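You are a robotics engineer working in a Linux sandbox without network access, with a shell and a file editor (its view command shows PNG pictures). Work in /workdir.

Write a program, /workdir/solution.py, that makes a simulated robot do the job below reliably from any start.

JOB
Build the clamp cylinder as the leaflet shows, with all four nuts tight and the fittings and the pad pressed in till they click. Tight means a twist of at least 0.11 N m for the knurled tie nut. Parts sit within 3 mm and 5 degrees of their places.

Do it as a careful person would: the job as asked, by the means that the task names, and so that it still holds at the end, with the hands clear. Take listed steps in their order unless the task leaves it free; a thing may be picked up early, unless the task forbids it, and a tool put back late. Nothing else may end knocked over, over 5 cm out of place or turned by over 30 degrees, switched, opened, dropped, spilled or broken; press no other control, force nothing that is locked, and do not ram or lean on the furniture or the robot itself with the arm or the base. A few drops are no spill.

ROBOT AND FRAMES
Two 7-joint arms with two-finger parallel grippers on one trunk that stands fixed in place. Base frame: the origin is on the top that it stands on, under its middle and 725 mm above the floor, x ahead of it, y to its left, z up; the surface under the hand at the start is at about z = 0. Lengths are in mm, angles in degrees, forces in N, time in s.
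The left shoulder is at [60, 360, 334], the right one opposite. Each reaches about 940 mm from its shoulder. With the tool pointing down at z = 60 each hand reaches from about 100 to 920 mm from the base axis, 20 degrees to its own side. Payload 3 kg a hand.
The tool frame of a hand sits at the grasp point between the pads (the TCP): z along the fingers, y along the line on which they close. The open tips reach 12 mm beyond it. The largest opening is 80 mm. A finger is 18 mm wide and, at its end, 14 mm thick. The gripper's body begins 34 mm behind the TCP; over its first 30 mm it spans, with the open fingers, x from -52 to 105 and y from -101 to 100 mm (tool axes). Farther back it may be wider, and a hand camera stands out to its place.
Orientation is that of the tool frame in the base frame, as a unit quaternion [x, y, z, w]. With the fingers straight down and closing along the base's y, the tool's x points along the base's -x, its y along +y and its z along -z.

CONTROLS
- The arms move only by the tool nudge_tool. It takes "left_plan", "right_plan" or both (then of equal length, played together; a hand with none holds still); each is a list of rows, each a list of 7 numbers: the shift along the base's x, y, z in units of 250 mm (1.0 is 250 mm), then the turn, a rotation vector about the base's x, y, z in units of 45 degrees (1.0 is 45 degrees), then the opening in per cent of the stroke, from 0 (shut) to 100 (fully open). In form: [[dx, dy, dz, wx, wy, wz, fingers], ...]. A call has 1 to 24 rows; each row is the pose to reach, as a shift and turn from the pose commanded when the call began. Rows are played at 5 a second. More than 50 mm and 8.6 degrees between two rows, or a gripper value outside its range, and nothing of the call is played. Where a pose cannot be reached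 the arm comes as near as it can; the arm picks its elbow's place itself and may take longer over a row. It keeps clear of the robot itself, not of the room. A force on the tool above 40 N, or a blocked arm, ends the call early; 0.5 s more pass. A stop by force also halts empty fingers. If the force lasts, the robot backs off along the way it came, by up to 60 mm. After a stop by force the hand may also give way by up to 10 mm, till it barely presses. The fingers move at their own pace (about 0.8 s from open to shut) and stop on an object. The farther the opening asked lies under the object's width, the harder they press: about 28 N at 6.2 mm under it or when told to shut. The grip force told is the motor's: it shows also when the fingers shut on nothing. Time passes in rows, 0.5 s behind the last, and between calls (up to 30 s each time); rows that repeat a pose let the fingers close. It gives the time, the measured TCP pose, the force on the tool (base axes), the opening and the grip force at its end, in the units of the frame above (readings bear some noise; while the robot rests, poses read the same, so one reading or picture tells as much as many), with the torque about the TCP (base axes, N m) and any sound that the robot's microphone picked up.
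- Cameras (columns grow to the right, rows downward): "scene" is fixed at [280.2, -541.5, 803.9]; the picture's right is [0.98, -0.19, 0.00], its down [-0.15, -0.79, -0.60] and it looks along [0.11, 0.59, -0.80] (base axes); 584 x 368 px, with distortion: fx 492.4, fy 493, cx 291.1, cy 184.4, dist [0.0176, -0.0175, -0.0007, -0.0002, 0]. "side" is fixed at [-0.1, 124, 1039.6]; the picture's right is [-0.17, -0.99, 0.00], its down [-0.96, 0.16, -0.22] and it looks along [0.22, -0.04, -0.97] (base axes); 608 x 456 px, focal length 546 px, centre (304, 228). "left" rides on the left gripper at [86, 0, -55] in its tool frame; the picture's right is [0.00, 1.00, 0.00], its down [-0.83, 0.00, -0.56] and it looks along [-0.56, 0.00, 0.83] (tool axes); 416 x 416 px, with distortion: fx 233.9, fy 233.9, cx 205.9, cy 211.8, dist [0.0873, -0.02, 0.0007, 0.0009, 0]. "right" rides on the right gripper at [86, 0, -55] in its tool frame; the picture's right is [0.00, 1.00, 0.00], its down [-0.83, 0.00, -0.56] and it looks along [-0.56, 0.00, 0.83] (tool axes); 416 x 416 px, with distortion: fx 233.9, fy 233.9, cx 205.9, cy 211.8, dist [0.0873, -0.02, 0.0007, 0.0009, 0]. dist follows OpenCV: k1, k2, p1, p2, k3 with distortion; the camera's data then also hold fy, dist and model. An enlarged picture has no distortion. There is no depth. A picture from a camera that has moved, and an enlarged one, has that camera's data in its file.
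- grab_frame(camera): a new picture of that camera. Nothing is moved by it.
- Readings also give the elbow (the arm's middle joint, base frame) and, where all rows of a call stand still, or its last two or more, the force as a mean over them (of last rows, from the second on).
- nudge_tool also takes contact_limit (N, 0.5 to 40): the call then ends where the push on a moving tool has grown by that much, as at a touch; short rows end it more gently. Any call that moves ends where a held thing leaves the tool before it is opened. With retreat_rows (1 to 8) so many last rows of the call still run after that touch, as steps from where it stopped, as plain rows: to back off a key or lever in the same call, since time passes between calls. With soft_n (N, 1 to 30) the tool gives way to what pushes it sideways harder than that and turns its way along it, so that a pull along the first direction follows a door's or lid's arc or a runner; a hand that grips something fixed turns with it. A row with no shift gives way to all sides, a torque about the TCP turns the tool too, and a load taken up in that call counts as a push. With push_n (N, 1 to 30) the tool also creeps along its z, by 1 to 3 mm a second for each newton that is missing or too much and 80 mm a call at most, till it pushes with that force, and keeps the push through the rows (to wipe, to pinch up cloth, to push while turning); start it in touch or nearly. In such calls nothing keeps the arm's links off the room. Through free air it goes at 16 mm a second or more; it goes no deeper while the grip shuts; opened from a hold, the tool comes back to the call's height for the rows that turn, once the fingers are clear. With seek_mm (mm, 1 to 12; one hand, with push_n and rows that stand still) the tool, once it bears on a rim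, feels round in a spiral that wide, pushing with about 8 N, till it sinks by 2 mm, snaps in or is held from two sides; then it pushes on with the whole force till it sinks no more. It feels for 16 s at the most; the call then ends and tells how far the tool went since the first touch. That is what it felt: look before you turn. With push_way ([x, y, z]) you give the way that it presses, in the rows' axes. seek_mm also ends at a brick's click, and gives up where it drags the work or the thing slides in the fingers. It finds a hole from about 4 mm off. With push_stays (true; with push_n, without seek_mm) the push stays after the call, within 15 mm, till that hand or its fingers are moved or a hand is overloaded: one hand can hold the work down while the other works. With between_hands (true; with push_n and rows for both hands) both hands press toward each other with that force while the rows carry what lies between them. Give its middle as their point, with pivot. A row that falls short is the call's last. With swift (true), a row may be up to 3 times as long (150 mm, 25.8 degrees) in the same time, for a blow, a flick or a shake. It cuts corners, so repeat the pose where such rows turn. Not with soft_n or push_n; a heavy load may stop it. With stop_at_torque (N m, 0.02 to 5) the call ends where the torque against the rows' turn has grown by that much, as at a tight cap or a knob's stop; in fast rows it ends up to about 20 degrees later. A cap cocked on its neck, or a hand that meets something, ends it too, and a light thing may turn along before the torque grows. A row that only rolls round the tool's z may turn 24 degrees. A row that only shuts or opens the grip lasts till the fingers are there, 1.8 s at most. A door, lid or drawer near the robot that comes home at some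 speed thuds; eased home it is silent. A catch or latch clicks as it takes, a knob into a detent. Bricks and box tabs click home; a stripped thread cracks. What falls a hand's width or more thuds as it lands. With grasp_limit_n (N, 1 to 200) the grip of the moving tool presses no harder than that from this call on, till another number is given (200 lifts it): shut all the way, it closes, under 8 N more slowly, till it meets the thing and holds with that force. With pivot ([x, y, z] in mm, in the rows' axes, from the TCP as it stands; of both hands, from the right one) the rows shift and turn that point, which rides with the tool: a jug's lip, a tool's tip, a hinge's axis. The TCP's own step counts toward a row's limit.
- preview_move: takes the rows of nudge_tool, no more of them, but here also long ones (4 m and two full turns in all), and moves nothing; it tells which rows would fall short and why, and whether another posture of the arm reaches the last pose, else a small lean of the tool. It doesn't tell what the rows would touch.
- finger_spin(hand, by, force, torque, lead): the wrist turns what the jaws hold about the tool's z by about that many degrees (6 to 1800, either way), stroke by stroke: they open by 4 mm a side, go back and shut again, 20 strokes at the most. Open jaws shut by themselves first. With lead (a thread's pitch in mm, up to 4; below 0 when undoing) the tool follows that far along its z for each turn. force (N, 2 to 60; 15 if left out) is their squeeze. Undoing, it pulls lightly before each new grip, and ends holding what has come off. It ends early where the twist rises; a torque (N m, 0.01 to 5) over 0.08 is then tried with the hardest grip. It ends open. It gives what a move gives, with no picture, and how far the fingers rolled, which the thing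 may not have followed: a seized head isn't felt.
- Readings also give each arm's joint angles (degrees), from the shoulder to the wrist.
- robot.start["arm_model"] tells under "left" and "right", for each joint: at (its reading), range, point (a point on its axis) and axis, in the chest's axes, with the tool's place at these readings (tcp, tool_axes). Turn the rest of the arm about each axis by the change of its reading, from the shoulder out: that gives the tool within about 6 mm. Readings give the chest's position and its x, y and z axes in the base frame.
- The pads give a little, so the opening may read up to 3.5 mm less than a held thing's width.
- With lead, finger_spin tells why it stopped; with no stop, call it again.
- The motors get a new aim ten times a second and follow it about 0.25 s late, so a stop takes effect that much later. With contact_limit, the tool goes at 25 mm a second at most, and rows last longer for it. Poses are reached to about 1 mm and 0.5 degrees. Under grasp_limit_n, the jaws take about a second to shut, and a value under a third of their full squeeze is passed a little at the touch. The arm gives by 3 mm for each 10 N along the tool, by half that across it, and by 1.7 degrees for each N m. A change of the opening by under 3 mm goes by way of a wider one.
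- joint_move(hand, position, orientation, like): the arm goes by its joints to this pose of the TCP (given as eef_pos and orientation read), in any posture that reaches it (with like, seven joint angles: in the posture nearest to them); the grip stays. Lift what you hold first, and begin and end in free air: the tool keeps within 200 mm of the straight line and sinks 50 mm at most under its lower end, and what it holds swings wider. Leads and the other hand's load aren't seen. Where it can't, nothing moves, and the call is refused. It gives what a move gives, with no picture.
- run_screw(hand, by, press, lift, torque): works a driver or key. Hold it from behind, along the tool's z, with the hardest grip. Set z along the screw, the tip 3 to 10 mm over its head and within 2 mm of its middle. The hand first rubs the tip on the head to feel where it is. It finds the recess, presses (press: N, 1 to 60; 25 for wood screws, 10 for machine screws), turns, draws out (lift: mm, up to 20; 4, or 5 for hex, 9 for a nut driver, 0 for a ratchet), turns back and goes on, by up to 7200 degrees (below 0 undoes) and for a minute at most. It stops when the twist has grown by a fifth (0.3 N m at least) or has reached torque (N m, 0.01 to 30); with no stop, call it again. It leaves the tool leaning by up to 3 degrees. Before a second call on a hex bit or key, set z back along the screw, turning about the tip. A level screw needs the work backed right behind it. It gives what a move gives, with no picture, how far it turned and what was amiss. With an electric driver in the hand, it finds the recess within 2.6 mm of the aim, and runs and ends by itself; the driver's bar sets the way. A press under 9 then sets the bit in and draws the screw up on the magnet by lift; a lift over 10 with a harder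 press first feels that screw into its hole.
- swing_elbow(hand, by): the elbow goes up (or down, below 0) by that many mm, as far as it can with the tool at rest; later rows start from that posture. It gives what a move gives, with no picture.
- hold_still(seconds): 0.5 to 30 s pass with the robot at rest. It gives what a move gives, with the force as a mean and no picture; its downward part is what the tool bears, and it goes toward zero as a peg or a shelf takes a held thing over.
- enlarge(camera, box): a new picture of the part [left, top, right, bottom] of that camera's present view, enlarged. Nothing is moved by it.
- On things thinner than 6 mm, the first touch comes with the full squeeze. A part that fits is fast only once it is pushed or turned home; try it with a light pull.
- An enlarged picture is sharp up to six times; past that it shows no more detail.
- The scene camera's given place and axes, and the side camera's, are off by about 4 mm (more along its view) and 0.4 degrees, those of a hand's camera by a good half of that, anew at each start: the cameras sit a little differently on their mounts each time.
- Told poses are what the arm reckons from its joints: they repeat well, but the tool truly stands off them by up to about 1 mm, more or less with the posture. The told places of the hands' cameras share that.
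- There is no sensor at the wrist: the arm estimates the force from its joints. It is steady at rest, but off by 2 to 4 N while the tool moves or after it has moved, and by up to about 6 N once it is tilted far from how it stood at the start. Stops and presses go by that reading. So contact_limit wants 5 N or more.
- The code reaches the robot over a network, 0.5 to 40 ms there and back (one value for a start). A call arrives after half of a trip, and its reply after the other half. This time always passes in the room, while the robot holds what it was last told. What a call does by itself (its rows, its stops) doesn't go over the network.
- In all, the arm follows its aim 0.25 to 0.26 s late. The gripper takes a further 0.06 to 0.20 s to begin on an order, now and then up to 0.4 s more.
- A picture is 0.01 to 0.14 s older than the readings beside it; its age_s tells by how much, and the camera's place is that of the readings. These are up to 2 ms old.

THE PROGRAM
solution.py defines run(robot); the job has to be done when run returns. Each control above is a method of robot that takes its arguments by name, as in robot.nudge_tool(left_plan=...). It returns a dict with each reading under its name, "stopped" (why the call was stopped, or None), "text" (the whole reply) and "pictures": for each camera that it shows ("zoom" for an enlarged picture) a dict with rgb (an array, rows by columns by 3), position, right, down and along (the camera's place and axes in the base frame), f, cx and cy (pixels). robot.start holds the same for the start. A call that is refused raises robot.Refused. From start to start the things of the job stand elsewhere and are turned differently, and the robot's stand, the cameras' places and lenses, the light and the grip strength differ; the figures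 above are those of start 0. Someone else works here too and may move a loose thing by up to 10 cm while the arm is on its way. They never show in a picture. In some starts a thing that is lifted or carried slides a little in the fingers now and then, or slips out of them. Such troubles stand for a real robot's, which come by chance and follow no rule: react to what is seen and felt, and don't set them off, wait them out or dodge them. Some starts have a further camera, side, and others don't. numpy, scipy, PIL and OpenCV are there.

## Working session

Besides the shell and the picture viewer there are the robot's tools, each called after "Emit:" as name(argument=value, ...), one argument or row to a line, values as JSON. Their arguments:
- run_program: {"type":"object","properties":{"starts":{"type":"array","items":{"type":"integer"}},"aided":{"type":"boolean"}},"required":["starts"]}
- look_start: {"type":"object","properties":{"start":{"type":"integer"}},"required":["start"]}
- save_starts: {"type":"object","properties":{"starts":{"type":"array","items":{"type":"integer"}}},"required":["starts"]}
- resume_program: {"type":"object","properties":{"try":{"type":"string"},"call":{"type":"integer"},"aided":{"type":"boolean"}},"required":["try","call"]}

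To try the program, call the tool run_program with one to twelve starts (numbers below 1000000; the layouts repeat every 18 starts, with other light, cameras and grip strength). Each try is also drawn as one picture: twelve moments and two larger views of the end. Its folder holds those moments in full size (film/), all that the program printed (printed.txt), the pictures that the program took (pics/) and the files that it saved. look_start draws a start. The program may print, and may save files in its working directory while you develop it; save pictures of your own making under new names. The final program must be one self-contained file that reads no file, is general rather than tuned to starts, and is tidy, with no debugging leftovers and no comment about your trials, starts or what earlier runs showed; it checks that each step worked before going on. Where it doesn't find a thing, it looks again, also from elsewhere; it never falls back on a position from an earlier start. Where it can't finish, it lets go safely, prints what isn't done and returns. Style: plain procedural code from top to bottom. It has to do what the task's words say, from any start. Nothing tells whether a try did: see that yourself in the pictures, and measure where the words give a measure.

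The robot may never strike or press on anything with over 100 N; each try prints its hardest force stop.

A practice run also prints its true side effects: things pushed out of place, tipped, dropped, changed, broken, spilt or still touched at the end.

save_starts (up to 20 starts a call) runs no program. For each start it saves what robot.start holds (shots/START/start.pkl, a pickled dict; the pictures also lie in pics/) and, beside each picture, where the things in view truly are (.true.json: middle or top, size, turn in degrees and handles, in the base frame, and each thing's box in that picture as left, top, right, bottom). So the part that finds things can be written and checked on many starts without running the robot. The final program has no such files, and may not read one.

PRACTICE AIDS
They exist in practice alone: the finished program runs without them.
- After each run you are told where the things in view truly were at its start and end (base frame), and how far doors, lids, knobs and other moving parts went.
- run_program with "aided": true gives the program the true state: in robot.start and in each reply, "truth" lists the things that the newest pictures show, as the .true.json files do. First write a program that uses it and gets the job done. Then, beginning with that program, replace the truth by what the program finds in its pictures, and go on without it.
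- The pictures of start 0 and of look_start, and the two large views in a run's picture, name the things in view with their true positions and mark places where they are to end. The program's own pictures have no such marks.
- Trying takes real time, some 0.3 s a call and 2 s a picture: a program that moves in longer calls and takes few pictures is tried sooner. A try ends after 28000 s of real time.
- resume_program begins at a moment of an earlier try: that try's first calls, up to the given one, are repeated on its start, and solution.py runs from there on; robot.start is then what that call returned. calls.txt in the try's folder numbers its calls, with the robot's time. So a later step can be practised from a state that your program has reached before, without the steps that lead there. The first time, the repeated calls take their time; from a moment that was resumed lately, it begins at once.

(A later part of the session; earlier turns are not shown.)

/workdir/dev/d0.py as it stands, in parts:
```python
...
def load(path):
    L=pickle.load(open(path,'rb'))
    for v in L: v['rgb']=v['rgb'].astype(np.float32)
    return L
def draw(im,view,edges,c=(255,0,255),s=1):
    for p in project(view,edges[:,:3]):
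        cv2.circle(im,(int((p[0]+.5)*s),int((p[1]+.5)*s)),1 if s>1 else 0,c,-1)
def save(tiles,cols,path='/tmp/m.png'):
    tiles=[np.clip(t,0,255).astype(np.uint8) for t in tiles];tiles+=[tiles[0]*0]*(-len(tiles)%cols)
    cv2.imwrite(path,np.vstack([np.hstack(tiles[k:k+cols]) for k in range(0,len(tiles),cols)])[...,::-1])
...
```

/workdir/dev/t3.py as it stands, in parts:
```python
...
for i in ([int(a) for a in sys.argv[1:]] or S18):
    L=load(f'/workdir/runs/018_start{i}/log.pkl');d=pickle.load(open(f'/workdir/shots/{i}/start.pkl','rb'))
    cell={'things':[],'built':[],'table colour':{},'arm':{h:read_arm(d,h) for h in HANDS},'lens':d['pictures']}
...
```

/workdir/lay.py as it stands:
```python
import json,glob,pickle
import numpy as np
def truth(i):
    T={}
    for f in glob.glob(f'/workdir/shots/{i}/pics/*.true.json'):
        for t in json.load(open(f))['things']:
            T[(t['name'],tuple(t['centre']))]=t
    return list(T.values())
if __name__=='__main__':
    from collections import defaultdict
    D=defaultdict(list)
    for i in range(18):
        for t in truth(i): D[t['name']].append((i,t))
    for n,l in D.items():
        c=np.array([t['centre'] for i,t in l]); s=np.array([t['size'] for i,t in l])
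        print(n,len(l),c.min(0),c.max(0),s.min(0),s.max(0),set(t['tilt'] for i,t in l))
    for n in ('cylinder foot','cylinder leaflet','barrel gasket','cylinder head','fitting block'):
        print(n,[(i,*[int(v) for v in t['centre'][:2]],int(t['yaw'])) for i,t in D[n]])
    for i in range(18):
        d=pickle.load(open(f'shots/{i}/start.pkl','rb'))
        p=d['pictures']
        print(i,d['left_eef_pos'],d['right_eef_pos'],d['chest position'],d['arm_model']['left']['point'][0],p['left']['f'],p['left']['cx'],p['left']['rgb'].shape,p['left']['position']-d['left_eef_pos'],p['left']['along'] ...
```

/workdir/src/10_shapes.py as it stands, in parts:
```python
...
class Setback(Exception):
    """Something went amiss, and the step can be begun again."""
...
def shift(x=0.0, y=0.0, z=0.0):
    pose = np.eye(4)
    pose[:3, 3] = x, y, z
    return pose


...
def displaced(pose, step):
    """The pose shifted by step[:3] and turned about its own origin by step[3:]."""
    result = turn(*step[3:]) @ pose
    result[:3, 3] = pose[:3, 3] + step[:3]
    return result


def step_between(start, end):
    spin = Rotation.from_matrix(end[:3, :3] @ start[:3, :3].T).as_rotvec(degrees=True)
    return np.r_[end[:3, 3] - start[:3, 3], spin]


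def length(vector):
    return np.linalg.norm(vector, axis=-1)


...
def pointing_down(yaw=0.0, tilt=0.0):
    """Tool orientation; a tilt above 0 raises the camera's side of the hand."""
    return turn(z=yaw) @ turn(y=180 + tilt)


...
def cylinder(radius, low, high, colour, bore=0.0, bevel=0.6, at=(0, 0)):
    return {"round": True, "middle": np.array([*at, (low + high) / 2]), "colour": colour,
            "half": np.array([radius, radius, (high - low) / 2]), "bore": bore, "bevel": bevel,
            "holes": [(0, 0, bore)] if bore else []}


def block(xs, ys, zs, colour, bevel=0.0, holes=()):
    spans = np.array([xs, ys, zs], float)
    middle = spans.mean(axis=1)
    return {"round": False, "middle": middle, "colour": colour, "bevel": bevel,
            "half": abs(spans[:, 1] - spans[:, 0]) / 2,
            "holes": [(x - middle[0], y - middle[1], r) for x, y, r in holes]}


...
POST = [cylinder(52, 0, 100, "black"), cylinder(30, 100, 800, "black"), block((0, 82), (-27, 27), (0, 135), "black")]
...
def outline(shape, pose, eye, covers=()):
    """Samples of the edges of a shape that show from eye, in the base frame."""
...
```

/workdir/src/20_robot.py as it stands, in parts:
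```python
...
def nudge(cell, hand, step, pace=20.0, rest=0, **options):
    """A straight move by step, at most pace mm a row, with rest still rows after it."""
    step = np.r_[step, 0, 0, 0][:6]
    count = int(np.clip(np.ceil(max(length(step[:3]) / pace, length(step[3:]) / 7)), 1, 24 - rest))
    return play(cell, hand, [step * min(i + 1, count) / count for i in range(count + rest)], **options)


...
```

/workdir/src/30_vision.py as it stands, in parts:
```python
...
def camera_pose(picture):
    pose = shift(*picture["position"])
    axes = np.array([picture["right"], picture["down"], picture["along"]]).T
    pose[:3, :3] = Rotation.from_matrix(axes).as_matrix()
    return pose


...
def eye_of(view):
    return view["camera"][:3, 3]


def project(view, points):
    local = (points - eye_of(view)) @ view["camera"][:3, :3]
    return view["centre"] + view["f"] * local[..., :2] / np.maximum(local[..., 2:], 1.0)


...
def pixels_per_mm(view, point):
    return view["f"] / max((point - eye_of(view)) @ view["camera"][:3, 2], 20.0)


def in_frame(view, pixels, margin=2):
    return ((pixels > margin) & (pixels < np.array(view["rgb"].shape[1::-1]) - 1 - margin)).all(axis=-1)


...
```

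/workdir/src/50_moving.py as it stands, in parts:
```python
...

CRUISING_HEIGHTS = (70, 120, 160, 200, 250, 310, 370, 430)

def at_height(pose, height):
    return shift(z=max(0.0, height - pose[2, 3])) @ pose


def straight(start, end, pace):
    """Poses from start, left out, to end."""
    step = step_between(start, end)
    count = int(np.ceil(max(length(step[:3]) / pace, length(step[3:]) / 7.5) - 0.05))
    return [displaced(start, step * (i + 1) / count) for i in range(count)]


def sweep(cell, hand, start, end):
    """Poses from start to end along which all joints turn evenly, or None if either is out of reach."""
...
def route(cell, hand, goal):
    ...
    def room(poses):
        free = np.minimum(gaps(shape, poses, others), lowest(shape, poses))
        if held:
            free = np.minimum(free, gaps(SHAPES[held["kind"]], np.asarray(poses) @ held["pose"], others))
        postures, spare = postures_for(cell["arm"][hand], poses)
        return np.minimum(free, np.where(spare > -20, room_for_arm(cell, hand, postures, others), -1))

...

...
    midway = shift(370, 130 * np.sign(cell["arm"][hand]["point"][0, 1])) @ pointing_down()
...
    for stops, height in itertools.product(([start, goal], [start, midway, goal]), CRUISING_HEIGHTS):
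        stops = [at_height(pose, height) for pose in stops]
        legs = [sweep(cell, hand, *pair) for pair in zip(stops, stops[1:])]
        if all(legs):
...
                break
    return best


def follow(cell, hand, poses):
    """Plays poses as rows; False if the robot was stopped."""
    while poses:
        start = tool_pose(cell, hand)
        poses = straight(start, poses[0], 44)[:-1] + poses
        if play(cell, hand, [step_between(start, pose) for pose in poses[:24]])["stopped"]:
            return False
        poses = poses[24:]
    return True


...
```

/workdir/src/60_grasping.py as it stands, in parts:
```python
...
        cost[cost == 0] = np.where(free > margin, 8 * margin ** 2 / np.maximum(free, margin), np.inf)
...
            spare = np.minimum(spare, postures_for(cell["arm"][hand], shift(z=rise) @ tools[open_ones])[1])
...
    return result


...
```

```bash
# ---------------------------------------------------------------- choosing a grasp

GRIPS = {  # height of the fingertips over the part's bottom, its width there, the hardest squeeze
    "gasket": (0.4, 49.0, 3), "barrel": (46, 45.8, 200), "piston": (81, 11.6, 200),
    "buffer ring": (2, 27.9, 10), "head": (7, 58.0, 200), "bush": (13.5, 24.8, 200), "nut": (2.5, 15.4, 200),
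    "red fitting": (14, 14.9, 200), "blue fitting": (14, 14.9, 200), "pad": (5, 25.9, 200),
}
FINGER_ROOM = 12.0


def grasp(kind, tilt, aside=0.0):
    """The tool's pose in a part's frame, tilted from the part's axis and set aside from it toward the wrist."""
    slant = np.radians(tilt)
    height = GRIPS[kind][0] + 4 + 3 * abs(np.cos(slant)) + 5 * abs(np.sin(slant))
    if abs(tilt) > 100:
        height = height_of(kind) - 15
    return shift(np.sign(tilt) * aside, 0, height) @ pointing_down(0, tilt) @ shift(z=-5)


def grasps(kind, pose):
    """Grasps that may suit a part as it rests, each with what speaks against it."""
    if lean(pose) < 45 or lean(pose) > 135 and kind in RINGS:
        ways = [(tilt, 0, abs(tilt) / 6 + 2 * (tilt < 0)) for tilt in (0, 15, -15, 30, -27, 45)]
    elif lean(pose) < 135:
        aside = 12 if kind == "head" else max(0, 13 - GRIPS[kind][1] / 2)
        ways = [(-41, aside, 0), (-44, aside, 0), (49, aside, 0), (-90, 0, 0), (131, aside, 0)]
    else:
        ways = [(-131, 12 if kind == "head" else 5, 0), (180, 0, 0)]
    holds = [(grasp(kind, tilt, aside), cost) for tilt, aside, cost in ways]
    return holds + [(turn(z=180) @ hold, cost) for hold, cost in holds if kind == "head"]


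def alike(kind, pose):
    """The poses that a part's symmetry makes equal to this one, as far as they keep its y axis level."""
    if kind == "head":
        return [pose]
    level = np.degrees(np.arctan2(pose[2, 1], pose[2, 0]))
    spins = range(0, 360, 15) if abs(pose[2, 2]) > 0.7 else (level, level + 180)
    flips = [shift(), shift(z=height_of(kind)) @ turn(y=180)] if kind in RINGS else [shift()]
    return [pose @ turn(z=spin) @ flip for spin in spins for flip in flips]


def awkwardness(cell, hands, tools, opening, others, margin):
    """For each hand: what speaks against each tool pose, endless where it will not do, and the postures."""
    tools, shape = np.array(tools), hand_shape(opening)
    cost = np.where((tools[:, 2, 2] < -0.5) & (lowest(shape, tools) > 1), 0.0, np.inf)
    if np.isfinite(cost).any():
        free = gaps(shape, tools[cost == 0], others)
        cost[cost == 0] = np.where(free > margin, 25 * margin / np.maximum(free, margin), np.inf)
    open_ones, result = np.isfinite(cost), {}
    for hand in hands:
        total, postures = cost.copy(), np.zeros((len(tools), 7))
        if open_ones.any():
            postures[open_ones], spare = postures_for(cell["arm"][hand], tools[open_ones])
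            spare = np.minimum(spare, postures_for(cell["arm"][hand], shift(z=90) @ tools[open_ones])[1])
            room = room_for_arm(cell, hand, postures[open_ones], others)
            total[open_ones] += np.where((spare > 3) & (room > 10),
                                         50 / np.maximum(spare, 3) + 100 / np.maximum(room, 10), np.inf)
        for failed in (pose for whose, pose in cell["unreached"] if whose == hand):
            steps = np.array([step_between(failed, tool) for tool in tools])
            total[(length(steps[:, :2]) < 25) & (length(steps[:, 3:]) < 25)] += 50
        result[hand] = total, postures
    return result


def plan_transfer(cell, thing, goals):
    """The best hand and grasp to take a thing to one of the goal poses, or None."""
    kind, others = thing["kind"], surroundings(cell, thing)
    opening, starts = GRIPS[kind][1] + FINGER_ROOM, alike(kind, thing["pose"])
    best = {"cost": np.inf}
    for hold, cost in grasps(kind, thing["pose"]):
        if cost > best["cost"]:
            continue
        picks = awkwardness(cell, HANDS, [pose @ hold for pose in starts], opening, others, 2.5)
        hands = [hand for hand in HANDS if cost + picks[hand][0].min() < best["cost"]]
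        places = awkwardness(cell, hands, [pose @ hold for pose in goals], opening, others, 1.0) if hands else {}
        for hand in hands:
            (pick, first), (place, second) = picks[hand], places[hand]
            parked = 3 * is_at(cell, hand, parking_pose(cell, hand))
            total = (pick + abs(first - joints(cell, hand)).max(axis=1) / 80)[:, None] + place
            total += cost + parked + abs(first[:, None] - second).max(axis=2) / 80
            i, j = np.unravel_index(total.argmin(), total.shape)
            if total[i, j] < best["cost"]:
                best = {"cost": total[i, j], "hand": hand, "hold": hold, "start": starts[i], "goal": goals[j]}
    return best if "hand" in best else None


def best_goal(cell, hand, goals):
    """Of several poses for the part in a hand, the index of the one that is easiest to reach."""
    held = cell["held"][hand]
    tools = [pose @ inverse(held["pose"]) for pose in goals]
    opening = GRIPS[held["kind"]][1] + FINGER_ROOM
    cost, postures = awkwardness(cell, [hand], tools, opening, surroundings(cell), 0.3)[hand]
    if not np.isfinite(cost).any():
        raise Setback("the part cannot be set in with this grasp")
    return (cost + abs(postures - joints(cell, hand)).max(axis=1) / 80).argmin()


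def free_places(cell, thing, resting):
    """Poses for setting a thing down where there is much room and both hands reach."""
    spots = np.array([(x, y, 10.0) for x in range(220, 461, 30) for y in range(-210, 211, 30)])
    room = np.min([distance_to(shape, pose, spots) for shape, pose in surroundings(cell, thing)], axis=0)
    merit = np.minimum(room, 110) - 0.15 * abs(spots[:, 1])
    return [shift(*spots[i, :2]) @ turn(z=yaw) @ resting for i in np.argsort(-merit)[:3] for yaw in range(0, 360, 20)]


# ---------------------------------------------------------------- taking and putting down

def look_at_part(cell, hand, kind, pose, margin=6):
    return look_at(cell, hand, apply(pose, corners(SHAPES[kind])), margin)


def open_fingers(cell, hand, opening):
    cell["held"][hand] = None
    set_fingers(cell, hand, opening, grasp_limit_n=200)


def pick_up(cell, thing, plan):
    """Closes in on a part, looking at it on the way, and grips it."""
    hand, hold, pose, kind = plan["hand"], plan["hold"], plan["start"], thing["kind"]
    shape, (_, thickness, squeeze) = SHAPES[kind], GRIPS[kind]
    take_over(cell, hand)
    cell["opening"][hand] = thickness + FINGER_ROOM
    travel(cell, hand, shift(z=90) @ pose @ hold)
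    scan(cell, hand, pose[:3, 3])
    others, views = surroundings(cell, thing), []
    over = apply(pose, corners(shape))[:, 2].max() + 8 - lowest(finger_shape(0), [pose @ hold])[0]
    for height, reach, rise in ((over, 12, 6 if kind == "gasket" else 1), (0, 5, 3)):
        view = look_at_part(cell, hand, kind, pose, reach)
        pose, borne_out = fit_shape(view, shape, pose, reach, (20, 20, rise, 0, 0, 5), view["hand"] + others)
        if borne_out < 0.8 * WELL_SEEN or colour_share(view, kind, pose) < 0.2:
            forget(cell, thing)
            raise Setback("the part is no longer where it was seen")
        views.append(view)
        pose = thing["pose"] = fit_in_views(views, shape, pose, (3, 3, rise, 0, 0, 3), others)
        if kind != "head" and abs(pose[2, 2]) > 0.7:
            pose[:3, :3] = plan["start"][:3, :3]
        if gaps(hand_shape(cell["opening"][hand]), [pose @ hold], others)[0] < 0.5:
            raise Setback("something is in the hand's way")
        options = {"pace": 20} if height else {"pace": 5, "contact_limit": 8}
        if move_to(cell, hand, shift(z=height) @ pose @ hold, **options)["stopped"] and not is_at(cell, hand, pose @ hold):
            raise Setback("the fingers met something")
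    set_fingers(cell, hand, 0, 2, grasp_limit_n=squeeze)
    if not -4 < width(cell, hand) - thickness < 2:
        raise Setback("the fingers did not close on the part")
    forget(cell, thing)
    gripped = inverse(tool_pose(cell, hand)) @ pose
    gripped[1, 3] = 0
    cell["held"][hand] = {"kind": kind, "pose": gripped, "seems": gripped, "width": width(cell, hand)}
    cell["held"][hand]["seems"] = seen_in_hand(cell, hand)


def seen_in_hand(cell, hand):
    """The held part's pose in the tool frame, as one picture has it."""
    held = cell["held"][hand]
    if width(cell, hand) < held["width"] - 6:
        cell["held"][hand] = None
        raise Setback("the part has slipped out of the fingers")
    view = look_at_part(cell, hand, held["kind"], tool_pose(cell, hand) @ held["pose"], 9)
    view, fingers = dict(view, camera=cell["mount"][hand]), [(view["hand"][0][0], shift())]
    freedom, plane, fits = (2, 0.5, 2, 1, 4, 1), np.eye(3)[[0, 2]], []
    for tilt in (0, -8, 8, -16, 16):
        guess = turn(y=tilt) @ held["seems"]
        fits.append(fit_shape(view, SHAPES[held["kind"]], guess, 0, freedom, fingers, plane))
        held.setdefault("support", fits[0][1])
        if fits[0][1] > 0.8 * held["support"]:
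            break
        fits.append(fit_shape(view, SHAPES[held["kind"]], guess, 8, freedom, fingers, plane))
    return max(fits, key=lambda fit: fit[1])[0]


def check_grip(cell, hand):
    """Takes note of how far the held part has slid in the fingers."""
    held = cell["held"][hand]
    seems = seen_in_hand(cell, hand)
    slide = step_between(held["seems"], seems)
    if length(slide[:3]) > 1.2 or abs(slide[4]) > 2.5:
        held["pose"] = seems @ inverse(held["seems"]) @ held["pose"]
        held["seems"] = seems


def put_down(cell, hand, goal):
    """Sets the held part on the table at a pose and lists it there."""
    held = cell["held"][hand]
    travel(cell, hand, shift(z=25) @ goal @ inverse(held["pose"]))
    check_grip(cell, hand)
    move_to(cell, hand, shift(z=8) @ goal @ inverse(held["pose"]), 6)
    nudge(cell, hand, [0, 0, -8.3], 2, contact_limit=6)
    open_fingers(cell, hand, held["width"] + FINGER_ROOM)
    note(cell, {"kind": held["kind"], "pose": goal, "support": 1.0})
    nudge(cell, hand, [0, 0, 45], 12)


def make_handy(cell, thing):
    """Takes a part that cannot go straight to its seat to a free place, and there nearer to upright."""
    kind, now = thing["kind"], lean(thing["pose"])
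    for resting in sorted(resting_poses(kind)[kind == "gasket":], key=lean):
        for drop in (0, 12) if 45 < lean(resting) < now - 45 else (0,):
            if now - 135 < lean(resting) < now + 45:
                plan = plan_transfer(cell, thing, free_places(cell, thing, shift(z=drop) @ resting))
                if plan:
                    pick_up(cell, thing, plan)
                    put_down(cell, plan["hand"], plan["goal"])
                    return
    forget(cell, thing)
    raise Setback("no hand can take the part where it lies")


E
cat > src/70_assembly.py <<'E'
# ---------------------------------------------------------------- the leaflet's steps

def leaflet_step(kind, at, entry, guide, let_go=None, clicks=False):
    """A part, its seat on the foot, the height at which it first meets its guide and that at which it is let go."""
    return {"kind": kind, "at": np.array(at, float), "entry": entry, "guide": guide,
            "let go": let_go or at[2], "clicks": clicks}


STACK = [leaflet_step("gasket", (0, 0, 30), 119, "foot", let_go=95),
         leaflet_step("barrel", (0, 0, 34), 119, "foot"),
         leaflet_step("piston", (0, 0, 40), 119, "barrel"),
         leaflet_step("buffer ring", (0, 0, 56), 140, "piston", let_go=115),
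         leaflet_step("head", (0, 0, 90), 140, "foot"),
         leaflet_step("bush", (0, 0, 98), 140, "piston")]
NUTS = [leaflet_step("nut", (*rod, 116), 119, "foot") for rod in TIE_RODS]
CLICKED = [leaflet_step("red fitting", (-PORT, 0, 20), 30, "foot", clicks=True),
           leaflet_step("blue fitting", (PORT, 0, 100), 110, "head", clicks=True),
           leaflet_step("pad", (0, 0, 130), 140, "piston", clicks=True)]
HEAD_TOP = 110.0
DOWN = [0, 0, -1]


def locate_foot(cell, hand, views, reach):
    """Adds a picture of the foot to views and brings the foot's pose up to date."""
    foot, shape = find(cell, "foot"), shape_of(cell, "foot")
    view = look_at(cell, hand, apply(foot["pose"], corners(shape)), reach)
    pose, borne_out = fit_shape(view, shape, foot["pose"], reach, (20, 20, 1, 0, 0, 20), view["hand"] + view["load"])
    if borne_out < 0.8 * WELL_SEEN:
        forget(cell, foot)
        scan(cell, hand, pose[:3, 3])
        raise Setback("the foot is no longer where it was seen")
    views.append(view)
    foot["pose"] = fit_in_views(views, shape, pose, (3, 3, 2, 0, 0, 2))
    return foot["pose"]


def line_up(cell, hand, step):
    """Holds the part just over its guide; returns the pose of its seat."""
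    kind, held, views = step["kind"], cell["held"][hand], []
    seats = alike(kind, shift(*step["at"]))
    foot = find(cell, "foot")["pose"]
    seat = seats[best_goal(cell, hand, [shift(z=step["let go"] - step["at"][2]) @ foot @ pose for pose in seats])]
    over = step["entry"] - step["at"][2]
    travel(cell, hand, shift(z=over + 50) @ foot @ seat @ inverse(held["pose"]))
    check_grip(cell, hand)
    foot = locate_foot(cell, hand, views, 15)
    move_to(cell, hand, shift(z=over + 8) @ foot @ seat @ inverse(held["pose"]), 15)
    foot = locate_foot(cell, hand, views, 3)
    seat = foot @ seat
    for guide in cell["built"]:
        if guide["kind"] == step["guide"]:
            rest = [(SHAPES[part["kind"]], foot @ shift(*part["at"])) for part in cell["built"] if part is not guide]
            meant = foot @ shift(*guide["at"])
            found = fit_in_views(views, SHAPES[guide["kind"]], meant, (0.7, 0.7, 0, 0, 0, 0.7),
                                 rest + [(SHAPES["foot"], foot)])
            seat[:3, 3] = apply(found @ inverse(meant), seat[:3, 3])
    move_to(cell, hand, shift(z=over + 5) @ seat @ inverse(held["pose"]), 5)
    return seat


def height_over(cell, hand, seat):
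    return (tool_pose(cell, hand) @ cell["held"][hand]["pose"])[2, 3] - seat[2, 3]


def has_clicked(cell):
    return cell["heard"].rfind("snap") > cell["heard"].rfind("pop")


def lower(cell, hand, seat, height):
    """Lowers the held part to a height over its seat, feeling for the way wherever it catches."""
    aim = (seat @ inverse(cell["held"][hand]["pose"]))[:2, 3]
    for _ in range(5):
        while height_over(cell, hand, seat) > height + 1.5 and not has_clicked(cell):
            drop = min(height_over(cell, hand, seat) - height + (height == 0), 70)
            if nudge(cell, hand, [*aim - tool_pose(cell, hand)[:2, 3], -drop], 3, contact_limit=6)["stopped"]:
                break
        if width(cell, hand) < cell["held"][hand]["width"] - 6:
            check_grip(cell, hand)
        before = height_over(cell, hand, seat)
        if before < height + 1.8 or has_clicked(cell):
            return
        play(cell, hand, [np.zeros(3)] * 2, push_n=9, seek_mm=3, push_way=DOWN)
        aim = tool_pose(cell, hand)[:2, 3]
        if height_over(cell, hand, seat) > before - 1.2:
            if before < height + 2.6:
                return
            break
    raise Setback("the part does not go in")


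def press_home(cell, hand):
    for push in (15, 24, 30):
        if not has_clicked(cell):
            play(cell, hand, [np.zeros(3)] * 5, push_n=push, push_way=DOWN)
    if not has_clicked(cell):
        raise Setback("the part does not click")


def free_fall(cell, hand, step, seat):
    """How far over its seat a part has to be let go, because the hand cannot follow it further."""
    heights = np.arange(step["let go"] - step["at"][2], -0.1, -1.0)
    tools = [shift(z=height) @ seat @ inverse(cell["held"][hand]["pose"]) for height in heights]
    blocked = gaps(hand_shape(width(cell, hand) + 3), tools, surroundings(cell)) < 3.5
    return heights[blocked.argmax()] if blocked.any() else 0.0


def set_in(cell, hand, step):
    """Takes the held part to its seat, lets it go there and looks whether it sits."""
    kind = step["kind"]
    seat = line_up(cell, hand, step)
    cell["heard"] = ""
    try:
        lower(cell, hand, seat, free_fall(cell, hand, step, seat))
        if step["clicks"]:
            press_home(cell, hand)
    except Setback:
        if cell["held"][hand]:
            nudge(cell, hand, [0, 0, step["entry"] - step["at"][2] + 10 - height_over(cell, hand, seat)], 6)
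        raise
    open_fingers(cell, hand, GRIPS[kind][1] + FINGER_ROOM)
    nudge(cell, hand, [0, 0, max(35, 150 - tool_pose(cell, hand)[2, 3])], 15)
    view = look_at_part(cell, hand, kind, seat, 12)
    pose, borne_out = fit_shape(view, SHAPES[kind], seat, 0, (1, 1, 3, 0, 0, 2), view["hand"] + surroundings(cell))
    cell["built"].append(dict(step))


def recover(cell):
    """Gets empty hands free after a setback."""
    for hand in HANDS:
        held = cell["held"][hand]
        if held and width(cell, hand) < held["width"] - 6:
            held = cell["held"][hand] = None
        if not held and cell["opening"][hand] == 0:
            open_fingers(cell, hand, min(width(cell, hand) + FINGER_ROOM, OPEN))
        if tool_pose(cell, hand)[2, 3] < 90:
            nudge(cell, hand, [0, 0, 100 - tool_pose(cell, hand)[2, 3]], 15)


def add_part(cell, step):
    """Fetches a part and sets it in, beginning again after each setback."""
    kind, reason, tries_with_grasp = step["kind"], "", 0
    for _ in range(14):
        try:
            hand = next((hand for hand in HANDS if cell["held"][hand]), None)
            if hand is None:
                foot, thing, tries_with_grasp = find(cell, "foot"), find(cell, kind), 0
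                plan = plan_transfer(cell, thing, alike(kind, foot["pose"] @ shift(*step["at"][:2], step["let go"])))
                if plan is None:
                    make_handy(cell, thing)
                    continue
                hand = plan["hand"]
                pick_up(cell, thing, plan)
            tries_with_grasp += 1
            if tries_with_grasp > 2:
                places = [pose for resting in resting_poses(kind)[:2] for pose in free_places(cell, None, resting)]
                put_down(cell, hand, places[best_goal(cell, hand, places)])
                continue
            take_over(cell, hand)
            set_in(cell, hand, step)
            return
        except Setback as setback:
            reason = str(setback)
            recover(cell)
    raise NotDone(f"the {kind} is not in its place: {reason}")


# ---------------------------------------------------------------- the nuts

STROKE = 48.0
TIGHT = 0.11


def roll(tool, angle):
    """The step that turns the tool about its own axis, clockwise from above for an angle below 0."""
    return np.r_[0, 0, 0, -angle * tool[:3, 2]]


def plan_turning(cell, nut):
    """The hand and its pose, in the middle of a stroke and at the nut's bottom, for turning a nut."""
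    foot = find(cell, "foot")["pose"]
    spot = apply(foot, [*nut["at"][:2], HEAD_TOP])
    outward = heading(foot) + np.degrees(np.arctan2(nut["at"][1], nut["at"][0]))
    best = np.inf, None, None
    for hand, facing, slant in itertools.product(HANDS, (180, 0), (0, 3, -3, 6, -6)):
        away = spot[:2] - cell["arm"][hand]["point"][0, :2]
        leaning = turn(*slant * np.array([away[1], -away[0]]) / length(away))
        tool = shift(*spot) @ shift(z=13) @ leaning @ shift(z=-13) @ pointing_down(outward + facing)
        cost = 2 * abs(slant) + 4 * (facing == 0) + 3 * is_at(cell, hand, parking_pose(cell, hand))
        if cost < best[0]:
            stroke = [displaced(tool @ shift(z=-24), roll(tool, angle)) for angle in np.linspace(-STROKE, STROKE, 7)]
            costs, postures = awkwardness(cell, [hand], stroke, 20, surroundings(cell), 0.2, rise=30)[hand]
            if np.ptp(postures[:, 6]) < 180:
                best = min(best, (cost + costs.max(), hand, tool), key=lambda option: option[0])
    if best[1] is None:
        raise NotDone("no hand can turn a nut where the foot stands")
    return best[1:]


def centre_on_nut(cell, hand, nut, tool):
    """Looks at a nut from the hand's present turn; returns tool shifted sideways onto it, and the nut's gap."""
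    now = tool_pose(cell, hand)
    pose = shift(*apply(tool, [0, 0, -13])) @ shift(z=nut["at"][2] - HEAD_TOP - 13)
    view = look_at_part(cell, hand, "nut", pose, 7)
    freedom = np.zeros((6, 6))
    freedom[:3, 0], freedom[2, 1] = 3 * now[:3, 1], 3
    found, borne_out = fit_shape(view, SHAPES["nut"], pose, 4, freedom, view["hand"], np.array([now[:3, 1], [0, 0, 1]]))
    if borne_out < 0.8 * WELL_SEEN:
        raise Setback("a nut is not to be seen on its rod")
    step = found[:3, 3] - pose[:3, 3]
    nut["at"] = nut["at"] + [0, 0, step[2]]
    return shift(*step[:2]) @ tool, nut["at"][2] - HEAD_TOP


def go_to_nut(cell, nut):
    """Brings open fingers over a nut; returns the hand and its pose as plan_turning gives it."""
    hand, tool = plan_turning(cell, nut)
    take_over(cell, hand)
    cell["opening"][hand] = 22
    on_foot, views = inverse(find(cell, "foot")["pose"]) @ tool, []
    travel(cell, hand, tool @ shift(z=-75))
    for height, reach in ((40, 15), (24, 3)):
        tool = locate_foot(cell, hand, views, reach) @ on_foot
        move_to(cell, hand, tool @ shift(z=-height), 12)
    return hand, tool


def play_rolls(cell, hand, tool, height, rolls):
    """Centres the hand on tool's axis at a height, then goes through pairs of an angle from tool and an opening."""
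    now = tool_pose(cell, hand)
    angle = step_between(tool, now)[5]
    centring = step_between(now, displaced(tool @ shift(z=-height), roll(tool, angle)))
    rows = [row(centring, cell["opening"][hand])]
    rows += [row(step_between(now, displaced(tool @ shift(z=-height), roll(tool, a))), opening) for a, opening in rolls]
    cell["opening"][hand] = rolls[-1][1]
    if call(cell, "nudge_tool", **{hand + "_plan": rows})["stopped"]:
        raise Setback("the hand was stopped while it turned a nut")


def swing(start, end, opening, pace=23.0):
    count = int(np.ceil(abs(end - start) / pace))
    return [(angle, opening) for angle in np.linspace(start, end, count + 1)[1:]]


def run_down(cell, nut):
    """Turns a nut with a light grip till it is down on the head."""
    hand, tool = go_to_nut(cell, nut)
    back, forth = swing(-STROKE, STROKE, 20, 24), swing(STROKE, -STROKE, 12.5, 24)
    play_rolls(cell, hand, tool, 23, swing(0, STROKE, 20))
    gaps_seen = []
    for count in range(18):
        tool, gap = centre_on_nut(cell, hand, nut, tool)
        gaps_seen.append(gap)
        if count > 3 and gap < 1.5 and gaps_seen[-3] - gap < 0.7:
            break
        rolls = (forth + back) * 2 + forth + [(-STROKE, 20)] if count % 2 == 0 else (back + forth) * 2 + back
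        play_rolls(cell, hand, tool, 22.5, rolls)
    play_rolls(cell, hand, tool, 23, swing(step_between(tool, tool_pose(cell, hand))[5], 0, 22))
    return hand, tool


def twist_reading(cell, hand):
    return np.mean([call(cell, "hold_still", seconds=0.5)[hand + "_moment"][2] for _ in range(2)])


def tighten(cell, hand, nut, tool):
    """Turns a nut with the hardest grip till it bears the asked twist."""
    twists = []
    for _ in range(14):
        play_rolls(cell, hand, tool, 17, swing(step_between(tool, tool_pose(cell, hand))[5], 22, 20))
        tool, _ = centre_on_nut(cell, hand, nut, tool)
        play_rolls(cell, hand, tool, 17, [(22, 0)] + swing(22, -22, 0, 11))
        loaded = twist_reading(cell, hand)
        set_fingers(cell, hand, 20)
        twists.append(loaded - twist_reading(cell, hand))
        if len(twists) > 1 and min(twists[-2:]) > TIGHT:
            break
    nut["at"][2] = HEAD_TOP
    nudge(cell, hand, [0, 0, 40], 12)


# ---------------------------------------------------------------- the job

def run(robot):
    cell = {"robot": robot, "reading": robot.start, "heard": "", "lens": robot.start["pictures"],
            "arm": {hand: read_arm(robot.start, hand) for hand in HANDS},
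            "mount": dict.fromkeys(HANDS, CAMERA), "opening": dict.fromkeys(HANDS, OPEN),
            "held": dict.fromkeys(HANDS), "table colour": {}, "things": [], "built": [], "unreached": []}
    try:
        get_ready(cell)
        for step in STACK:
            add_part(cell, step)
        for step in NUTS:
            add_part(cell, step)
            nut = cell["built"][-1]
            hand, tool = run_down(cell, nut)
            tighten(cell, hand, nut, tool)
        for step in CLICKED:
            add_part(cell, step)
    except (NotDone, Setback) as trouble:
        print("Not done:", trouble)


def get_ready(cell):
    """Lifts both hands over all that stands on the table, checks their cameras and finds the parts."""
    for hand in HANDS:
        nudge(cell, hand, [0, 0, 390 - tool_pose(cell, hand)[2, 3]], 45)
    lookouts = sorted(LOOKOUTS[:2], key=lambda lookout: abs(tool_pose(cell, lookout[0])[1, 3]))
    for hand, x, y, z, yaw, tilt in lookouts:
        travel(cell, hand, shift(x, y, z) @ pointing_down(yaw, tilt))
        calibrate_camera(cell, hand)
    kinds = ["foot", "leaflet", "fitting block"] + [step["kind"] for step in STACK + NUTS + CLICKED]
    search(cell, lambda: all(len(things_of(cell, kind)) >= kinds.count(kind) for kind in kinds))
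E
python3 - <<'E'
p='/workdir/src/60_grasping.py';s=open(p).read()
s=s.replace("def awkwardness(cell, hands, tools, opening, others, margin):","def awkwardness(cell, hands, tools, opening, others, margin, rise=90):").replace('shift(z=90) @ tools[open_ones]','shift(z=rise) @ tools[open_ones]')
open(p,'w').write(s)
E
cat > dev/t4.py <<'E'
exec(open('/workdir/dev/d0.py').read())
def fake_cell(i):
    d=pickle.load(open(f'/workdir/shots/{i%18}/start.pkl','rb'))
    cell={"reading":dict(d),"heard":"","lens":d["pictures"],"arm":{h:read_arm(d,h) for h in HANDS},"mount":dict.fromkeys(HANDS,CAMERA),"opening":dict.fromkeys(HANDS,OPEN),"held":dict.fromkeys(HANDS),"table colour":{},"things":[],"built":[],"unreached":[]}
    for k,P,t in true_things(i):
        if k=='leaflet': P=P@turn(z=90)@shift(-96.5)@LEAFLET_SLOPE
        if t['tilt']>45 and k!='leaflet': print('  lying',t); P=shift(*t['centre'][:2])@turn(z=LY)@shift(-15.5)@resting_poses(k)[1]
        cell['things'].append({'kind':k,'pose':P,'support':.7})
    return cell
LY=150
def put(cell,h,T):
    q,s=postures_for(cell['arm'][h],[T]);r=cell['reading']
    r[h+'_eef_pos']=T[:3,3];r[h+'_orientation']=Rotation.from_matrix(T[:3,:3]).as_quat();r[h+'_joint angles']=q[0];r[h+'_width']=cell['opening'][h]
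def travel(cell,h,goal):
    if is_at(cell,h,goal): return ''
    t=time.time();p=route(cell,h,goal);put(cell,h,goal)
    if p is None: print('    NO ROUTE',h,goal[:3,3]);return 'X'
    return '%d/%d(%.1fs)'%(len(p),max(q[2,3] for q in p),time.time()-t)
if __name__=='__main__':
  for i in ([int(a) for a in sys.argv[1:]] or range(18)):
    cell=fake_cell(i);print('layout',i,things_of(cell,'foot')[0]['pose'][:2,3]);out=[];T0=time.time()
    for h,x,y,z,a,b in LOOKOUTS[:2]: put(cell,h,shift(x,y,z)@pointing_down(a,b))
    for step in STACK+NUTS+CLICKED:
        k=step['kind'];foot=things_of(cell,'foot')[0]
        if not things_of(cell,k): out.append(k+' none');cell['built'].append(dict(step));continue
        thing=things_of(cell,k)[0];t=time.time()
        goals=alike(k,foot['pose']@shift(*step['at'][:2],step['let go']))
        plan=plan_transfer(cell,thing,goals)
        if plan is None:
            p2=plan_transfer(cell,thing,free_places(cell,thing,shift() if lean(thing['pose'])<45 else resting_poses(k)[1]))
            print('   ',k,thing['pose'][:2,3],'RELAY',p2 and (p2['hand'],round(p2['cost']),p2['goal'][:2,3]))
            if p2: thing['pose']=p2['goal'];plan=plan_transfer(cell,thing,goals)
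        if plan is None: print('   ',k,'NO PLAN');cell['built'].append(dict(step));continue
        h=plan['hand'];hold=plan['hold'];dt=time.time()-t
        take_over(cell,h);cell['opening'][h]=GRIPS[k][1]+FINGER_ROOM
        r1=travel(cell,h,shift(z=90)@plan['start']@hold);cell['opening'][h]=GRIPS[k][1];put(cell,h,plan['start']@hold);forget(cell,thing)
        cell['held'][h]={'kind':k,'pose':inverse(hold)}
        r2=travel(cell,h,shift(z=step['entry']-step['let go']+50)@plan['goal']@hold);cell['held'][h]=None
        cell['built'].append(dict(step))
        T=plan['goal']@hold;put(cell,h,shift(z=max(35,150-T[2,3]))@T)
        tilt=round(np.degrees(np.arcsin(hold[2,0])))
        out.append('%s %s%s c%.0f'%(k[:4],h[0].upper(),tilt or '',plan['cost'])+(' %.1fs %s %s'%(dt,r1,r2) if len(sys.argv)==2 else ''))
        if k=='nut':
            try: h,T=plan_turning(cell,cell['built'][-1]);out.append('(%s%d)'%(h[0].upper(),round(180-lean(T))))
            except NotDone: out.append('(NOTURN)')
    print('   ',', '.join(out),'%.0fs'%(time.time()-T0),flush=True)
E
python3 dev/t4.py 0
```

```text
layout 0 [328. 106.]
    NO ROUTE right [283.1   76.84 107.19]
    gask R c12 0.3s 29/430(0.9s) 10/181(0.1s), barr R-15 c24 0.3s 21/310(0.2s) 21/310(0.3s), pist R15 c15 0.4s 21/310(0.3s) 11/263(0.1s), buff R c17 0.4s 5/156(1.2s) 10/204(0.1s), head R45 c19 0.5s 33/200(0.3s) 12/210(0.1s), bush L15 c31 0.4s 32/391(0.1s) 10/216(0.1s), nut L15 c17 0.4s 17/200(0.2s) 14/184(0.1s), (R0), nut R15 c19 0.4s 38/392(1.5s) 47/184(1.4s), (R0), nut R c12 0.3s 9/165(0.1s) 13/183(0.2s), (R0), nut R15 c16 0.4s 10/159(0.1s) 21/184(0.1s), (R0), red  R45 c28 0.4s 23/370(1.1s) X, blue R c16 0.5s 14/200(0.2s) 11/186(0.2s), pad R c13 0.4s 6/160(0.1s) 9/207(0.1s) 17s
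```

```bash
cd /workdir && python3 - <<'E'
p='/workdir/src/50_moving.py';s=open(p).read()
a=s.index('    ends = room([start, goal])');b=s.index('def follow')
s=s[:a]+'''    def wanted(poses):
        """Less room will do near an end of the way that is cramped itself."""
        steps = np.array([[step_between(end, pose) for end in (start, goal)] for pose in poses])
        return np.minimum((room_at_ends - 1 + 0.15 * length(steps[..., [0, 1, 3, 4, 5]])).min(axis=1), 20)

    room_at_ends = np.minimum(room([start, goal]), 6)
    midway = shift(370, 130 * np.sign(cell["arm"][hand]["point"][0, 1])) @ pointing_down()
    best, least_lack = None, 14
    for stops, height in itertools.product(([start, goal], [start, midway, goal]), CRUISING_HEIGHTS):
        stops = [at_height(pose, height) for pose in stops]
        legs = [sweep(cell, hand, *pair) for pair in zip(stops, stops[1:])]
        if all(legs):
            poses = straight(start, stops[0], 25) + sum(legs, []) + straight(stops[-1], goal, 30)
            samples = poses + [displaced(a, step_between(a, b) / 2) for a, b in zip([start] + poses, poses)]
            free = room(samples)
            lack = (wanted(samples) - free).max()
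            if lack < least_lack - 1 and free.min() > min(room_at_ends.min() - 1, 3):
                best, least_lack = poses, lack
            if least_lack <= 0:
                break
    return best


'''+s[b:]
s=s.replace("CRUISING_HEIGHTS = (0, 120,","CRUISING_HEIGHTS = (70, 120,")
open(p,'w').write(s)
p='/workdir/src/60_grasping.py';s=open(p).read()
s=s.replace("25 * margin / np.maximum(free, margin)","8 * margin ** 2 / np.maximum(free, margin)")
s=s.replace('''    cell["held"][hand]["seems"] = seen_in_hand(cell, hand)
''','''    cell["held"][hand]["seems"] = seen_in_hand(cell, hand)
    if nudge(cell, hand, [0, 0, 30], 10)["stopped"]:
        raise Setback("the part did not come up with the hand")
''')
open(p,'w').write(s)
E
sed -i "s/put(cell,h,plan\['start'\]@hold);forget/put(cell,h,shift(z=30)@plan['start']@hold);forget/" dev/t4.py
(python3 dev/t4.py 0 1 2 3 4 5 6 7 8 > /tmp/o1 2>&1 &  python3 dev/t4.py 9 10 11 12 13 14 15 16 17 > /tmp/o2 2>&1; wait); cat /tmp/o1 /tmp/o2
```

```text
layout 0 [328. 106.]
    NO ROUTE right [283.1   76.84 107.19]
    gask R c10, barr R30 c19, pist R-15 c14, buff R15 c14, head R30 c15, bush L15 c21, nut L15 c14, (R0), nut R15 c17, (R0), nut R c10, (R0), nut R15 c14, (R0), red  R45 c23, blue R c11, pad R c10 9s
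layout 1 [401. 284.]
    gask R c9, barr R c9, pist R c7, buff R45 c16, head L15 c24, bush L15 c19, nut R c15, (R0), nut R c10, (R0), nut R15 c18, (R0), nut R c9, (R0), red  R45 c17, blue R30 c20, pad R c8 8s
layout 2 [316. 116.]
    red fitting [451.  84.] RELAY ('right', 12, array([310., -60.]))
    gask R c9, barr R c8, pist R30 c13, buff R45 c23, head R45 c18, bush R c11, nut R c9, (R0), nut R c11, (R0), nut R15 c12, (R0), nut R15 c14, (R0), red  R45 c19, blue R c9, pad R c9 9s
layout 3 [343. 153.]
    NO ROUTE right [137.1  104.07 116.52]
    NO ROUTE right [196.79 385.82 108.19]
    gask R c9, barr R c7, pist R30 c13, buff R c8, head R30 c15, bush R15 c17, nut R c8, (R0), nut R c9, (R0), nut L30 c19, (R0), nut R c14, (R0), red  R45 c20, blue R c9, pad R45 c21 9s
layout 4 [309. 385.]
    buffer ring [ 99. 240.] RELAY None
    buffer ring NO PLAN
    NO ROUTE left [311.23 383.87 210.43]
    red fitting [ 97. -29.] RELAY None
    red fitting NO PLAN
    gask R15 c13, barr R c11, pist R15 c15, head L30 c27, bush R c18, nut R15 c14, (R3), nut R15 c14, (R0), nut R45 c23, (R0), nut R30 c21, (R3), blue R c12, pad R30 c16 10s
layout 5 [308. -37.]
    gask R c10, barr R c12, pist R30 c13, buff R c12, head L45 c23, bush L c13, nut L15 c11, (L0), nut L c10, (L0), nut L c11, (L0), nut L15 c15, (L0), red  L45 c19, blue L c12, pad L c10 8s
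layout 6 [194.  62.]
    head [ 112.45 -205.82] RELAY None
    head NO PLAN
    gask R15 c12, barr L30 c38, pist L15 c14, buff L30 c16, bush L30 c19, nut L15 c15, (R0), nut R c13, (R0), nut R30 c19, (R3), nut R30 c16, (R0), red  R45 c16, blue R30 c15, pad R15 c11 9s
layout 7 [172. -22.]
    red fitting [387. -16.] RELAY ('right', 8, array([400.,  60.]))
    red fitting NO PLAN
    gask R15 c14, barr R c14, pist R15 c14, buff R15 c15, head L15 c19, bush L30 c18, nut R30 c17, (R0), nut R30 c15, (R0), nut R15 c16, (R0), nut R c16, (L0), blue R c13, pad R c17 10s
layout 8 [434. 230.]
    gask R c10, barr R c13, pist R c7, buff R c8, head R c11, bush L c19, nut L c9, (R0), nut L c13, (L0), nut L c13, (R0), nut L c10, (L0), red  L45 c19, blue L c12, pad R c11 9s
  lying {'name': 'red air fitting', 'centre': [405.0, -135.0, 8.0], 'size': [15.0, 15.0, 31.0], 'yaw': -126.0, 'tilt': 90, 'foot_top_z': [-2.0, 17.0]}
layout 9 [319.   8.]
    gask R c9, barr R c8, pist R c11, buff R30 c17, head L c16, bush R-27 c27, nut R c12, (R0), nut R15 c11, (R0), nut L c18, (L0), nut L c11, (R0), red  R-44 c34, blue R c12, pad R c11 7s
layout 10 [218.  83.]
    nut [ 50. 140.] RELAY None
    nut NO PLAN
    nut [ 50. 140.] RELAY None
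    nut NO PLAN
    nut [ 50. 140.] RELAY None
    nut NO PLAN
    gask R c10, barr R c9, pist R15 c13, buff R c10, head R c26, bush R30 c20, nut R15 c12, (R0), red  R45 c18, blue L30 c25, pad R c14 8s
layout 11 [327.  60.]
    gask R15 c12, barr R c8, pist R c7, buff R c9, head R30 c16, bush L45 c27, nut R45 c25, (R0), nut R c13, (R0), nut R c13, (R0), nut L15 c26, (R0), red  L45 c18, blue L30 c16, pad L30 c13 8s
layout 12 [151. -84.]
    red fitting [223.  31.] RELAY ('left', 11, array([430., -60.]))
    red fitting NO PLAN
    gask L30 c23, barr L15 c15, pist L30 c15, buff L45 c21, head L30 c13, bush L30 c18, nut L15 c16, (R3), nut L30 c15, (NOTURN), nut L15 c11, (L0), nut L30 c14, (NOTURN), blue L15 c12, pad L45 c19 9s
layout 13 [270. -78.]
    gask L30 c15, barr L c8, pist R15 c17, buff R15 c13, head L c15, bush L c12, nut L c11, (L0), nut L c9, (L0), nut L15 c12, (L0), nut L c10, (L0), red  L45 c19, blue L c11, pad L30 c15 8s
layout 14 [312. 285.]
    buffer ring [167. 315.] RELAY None
    buffer ring NO PLAN
    head [112.64 110.39] RELAY None
    head NO PLAN
    NO ROUTE right [259.7  279.76 107.19]
    NO ROUTE right [173. 234. 116.]
    gask R c15, barr L45 c23, pist R c11, bush R c10, nut R c9, (R0), nut R c8, (R0), nut R c12, (R0), nut R c10, (R0), red  R45 c24, blue R c13, pad L45 c20 11s
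layout 15 [270. -10.]
    head [128.91 -80.6 ] RELAY None
    head NO PLAN
    gask R c11, barr R c10, pist R c10, buff R c12, bush R c13, nut R15 c15, (R0), nut R c10, (R0), nut R15 c14, (R0), nut R c9, (R0), red  L45 c22, blue L15 c12, pad L30 c15 8s
layout 16 [617.  10.]
    gask R c11, barr R c7, pist R c8, buff R c7, head L c14, bush L c12, nut L c11, (L0), nut L c9, (L3), nut L c9, (NOTURN), nut L c8, (R0), red  L45 c17, blue L c12, pad R c11 9s
layout 17 [377. 229.]
    bush [ 94. -20.] RELAY None
    bush NO PLAN
    gask L30 c23, barr R c15, pist R c7, buff L45 c28, head R c12, nut R c9, (R0), nut R c9, (R0), nut R45 c18, (R0), nut R c8, (R0), red  R45 c20, blue R c17, pad L15 c17 10s
```

```bash
cd /workdir && cat > /tmp/a.py <<'E'
exec(open('/workdir/dev/d0.py').read())
tiles=[]
def V(p): return {'camera':camera_pose(p),'f':p['f'],'centre':np.array([p['cx'],p['cy']])-.5,'rgb':p['rgb']}
for target,shape,half in (((20,0,70),POST[:1]+[block((0,82),(-27,27),(95,135),'x')],130),((60,360,150),[cylinder(92,0,150,'m',at=(48,360)),cylinder(75,150,420,'m',at=(60,360))],250)):
  n=0
  for i in range(18):
    d=pickle.load(open(f'/workdir/shots/{i}/start.pkl','rb'))
    for c in ('side','scene'):
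        v=V(d['pictures'][c]);t=np.array(target,float);px=project(v,t)
        if in_frame(v,px,45) and n<10:
            s=pixels_per_mm(v,t)*half;k=160/s
            M=np.array([[k,0,160-k*px[0]],[0,k,160-k*px[1]]]);im=cv2.warpAffine(v['rgb'],M,(320,320),flags=cv2.INTER_CUBIC)
            v2=dict(v,f=v['f']*k,centre=(v['centre']-px)*k+160)
            draw(im,v2,outline(shape,shift(),eye_of(v)));cv2.putText(im,f'{i}{c}',(2,12),0,.5,(0,255,0));tiles.append(im);n+=1
save(tiles,5)
E
python3 /tmp/a.py
```

```text
(no output)
```

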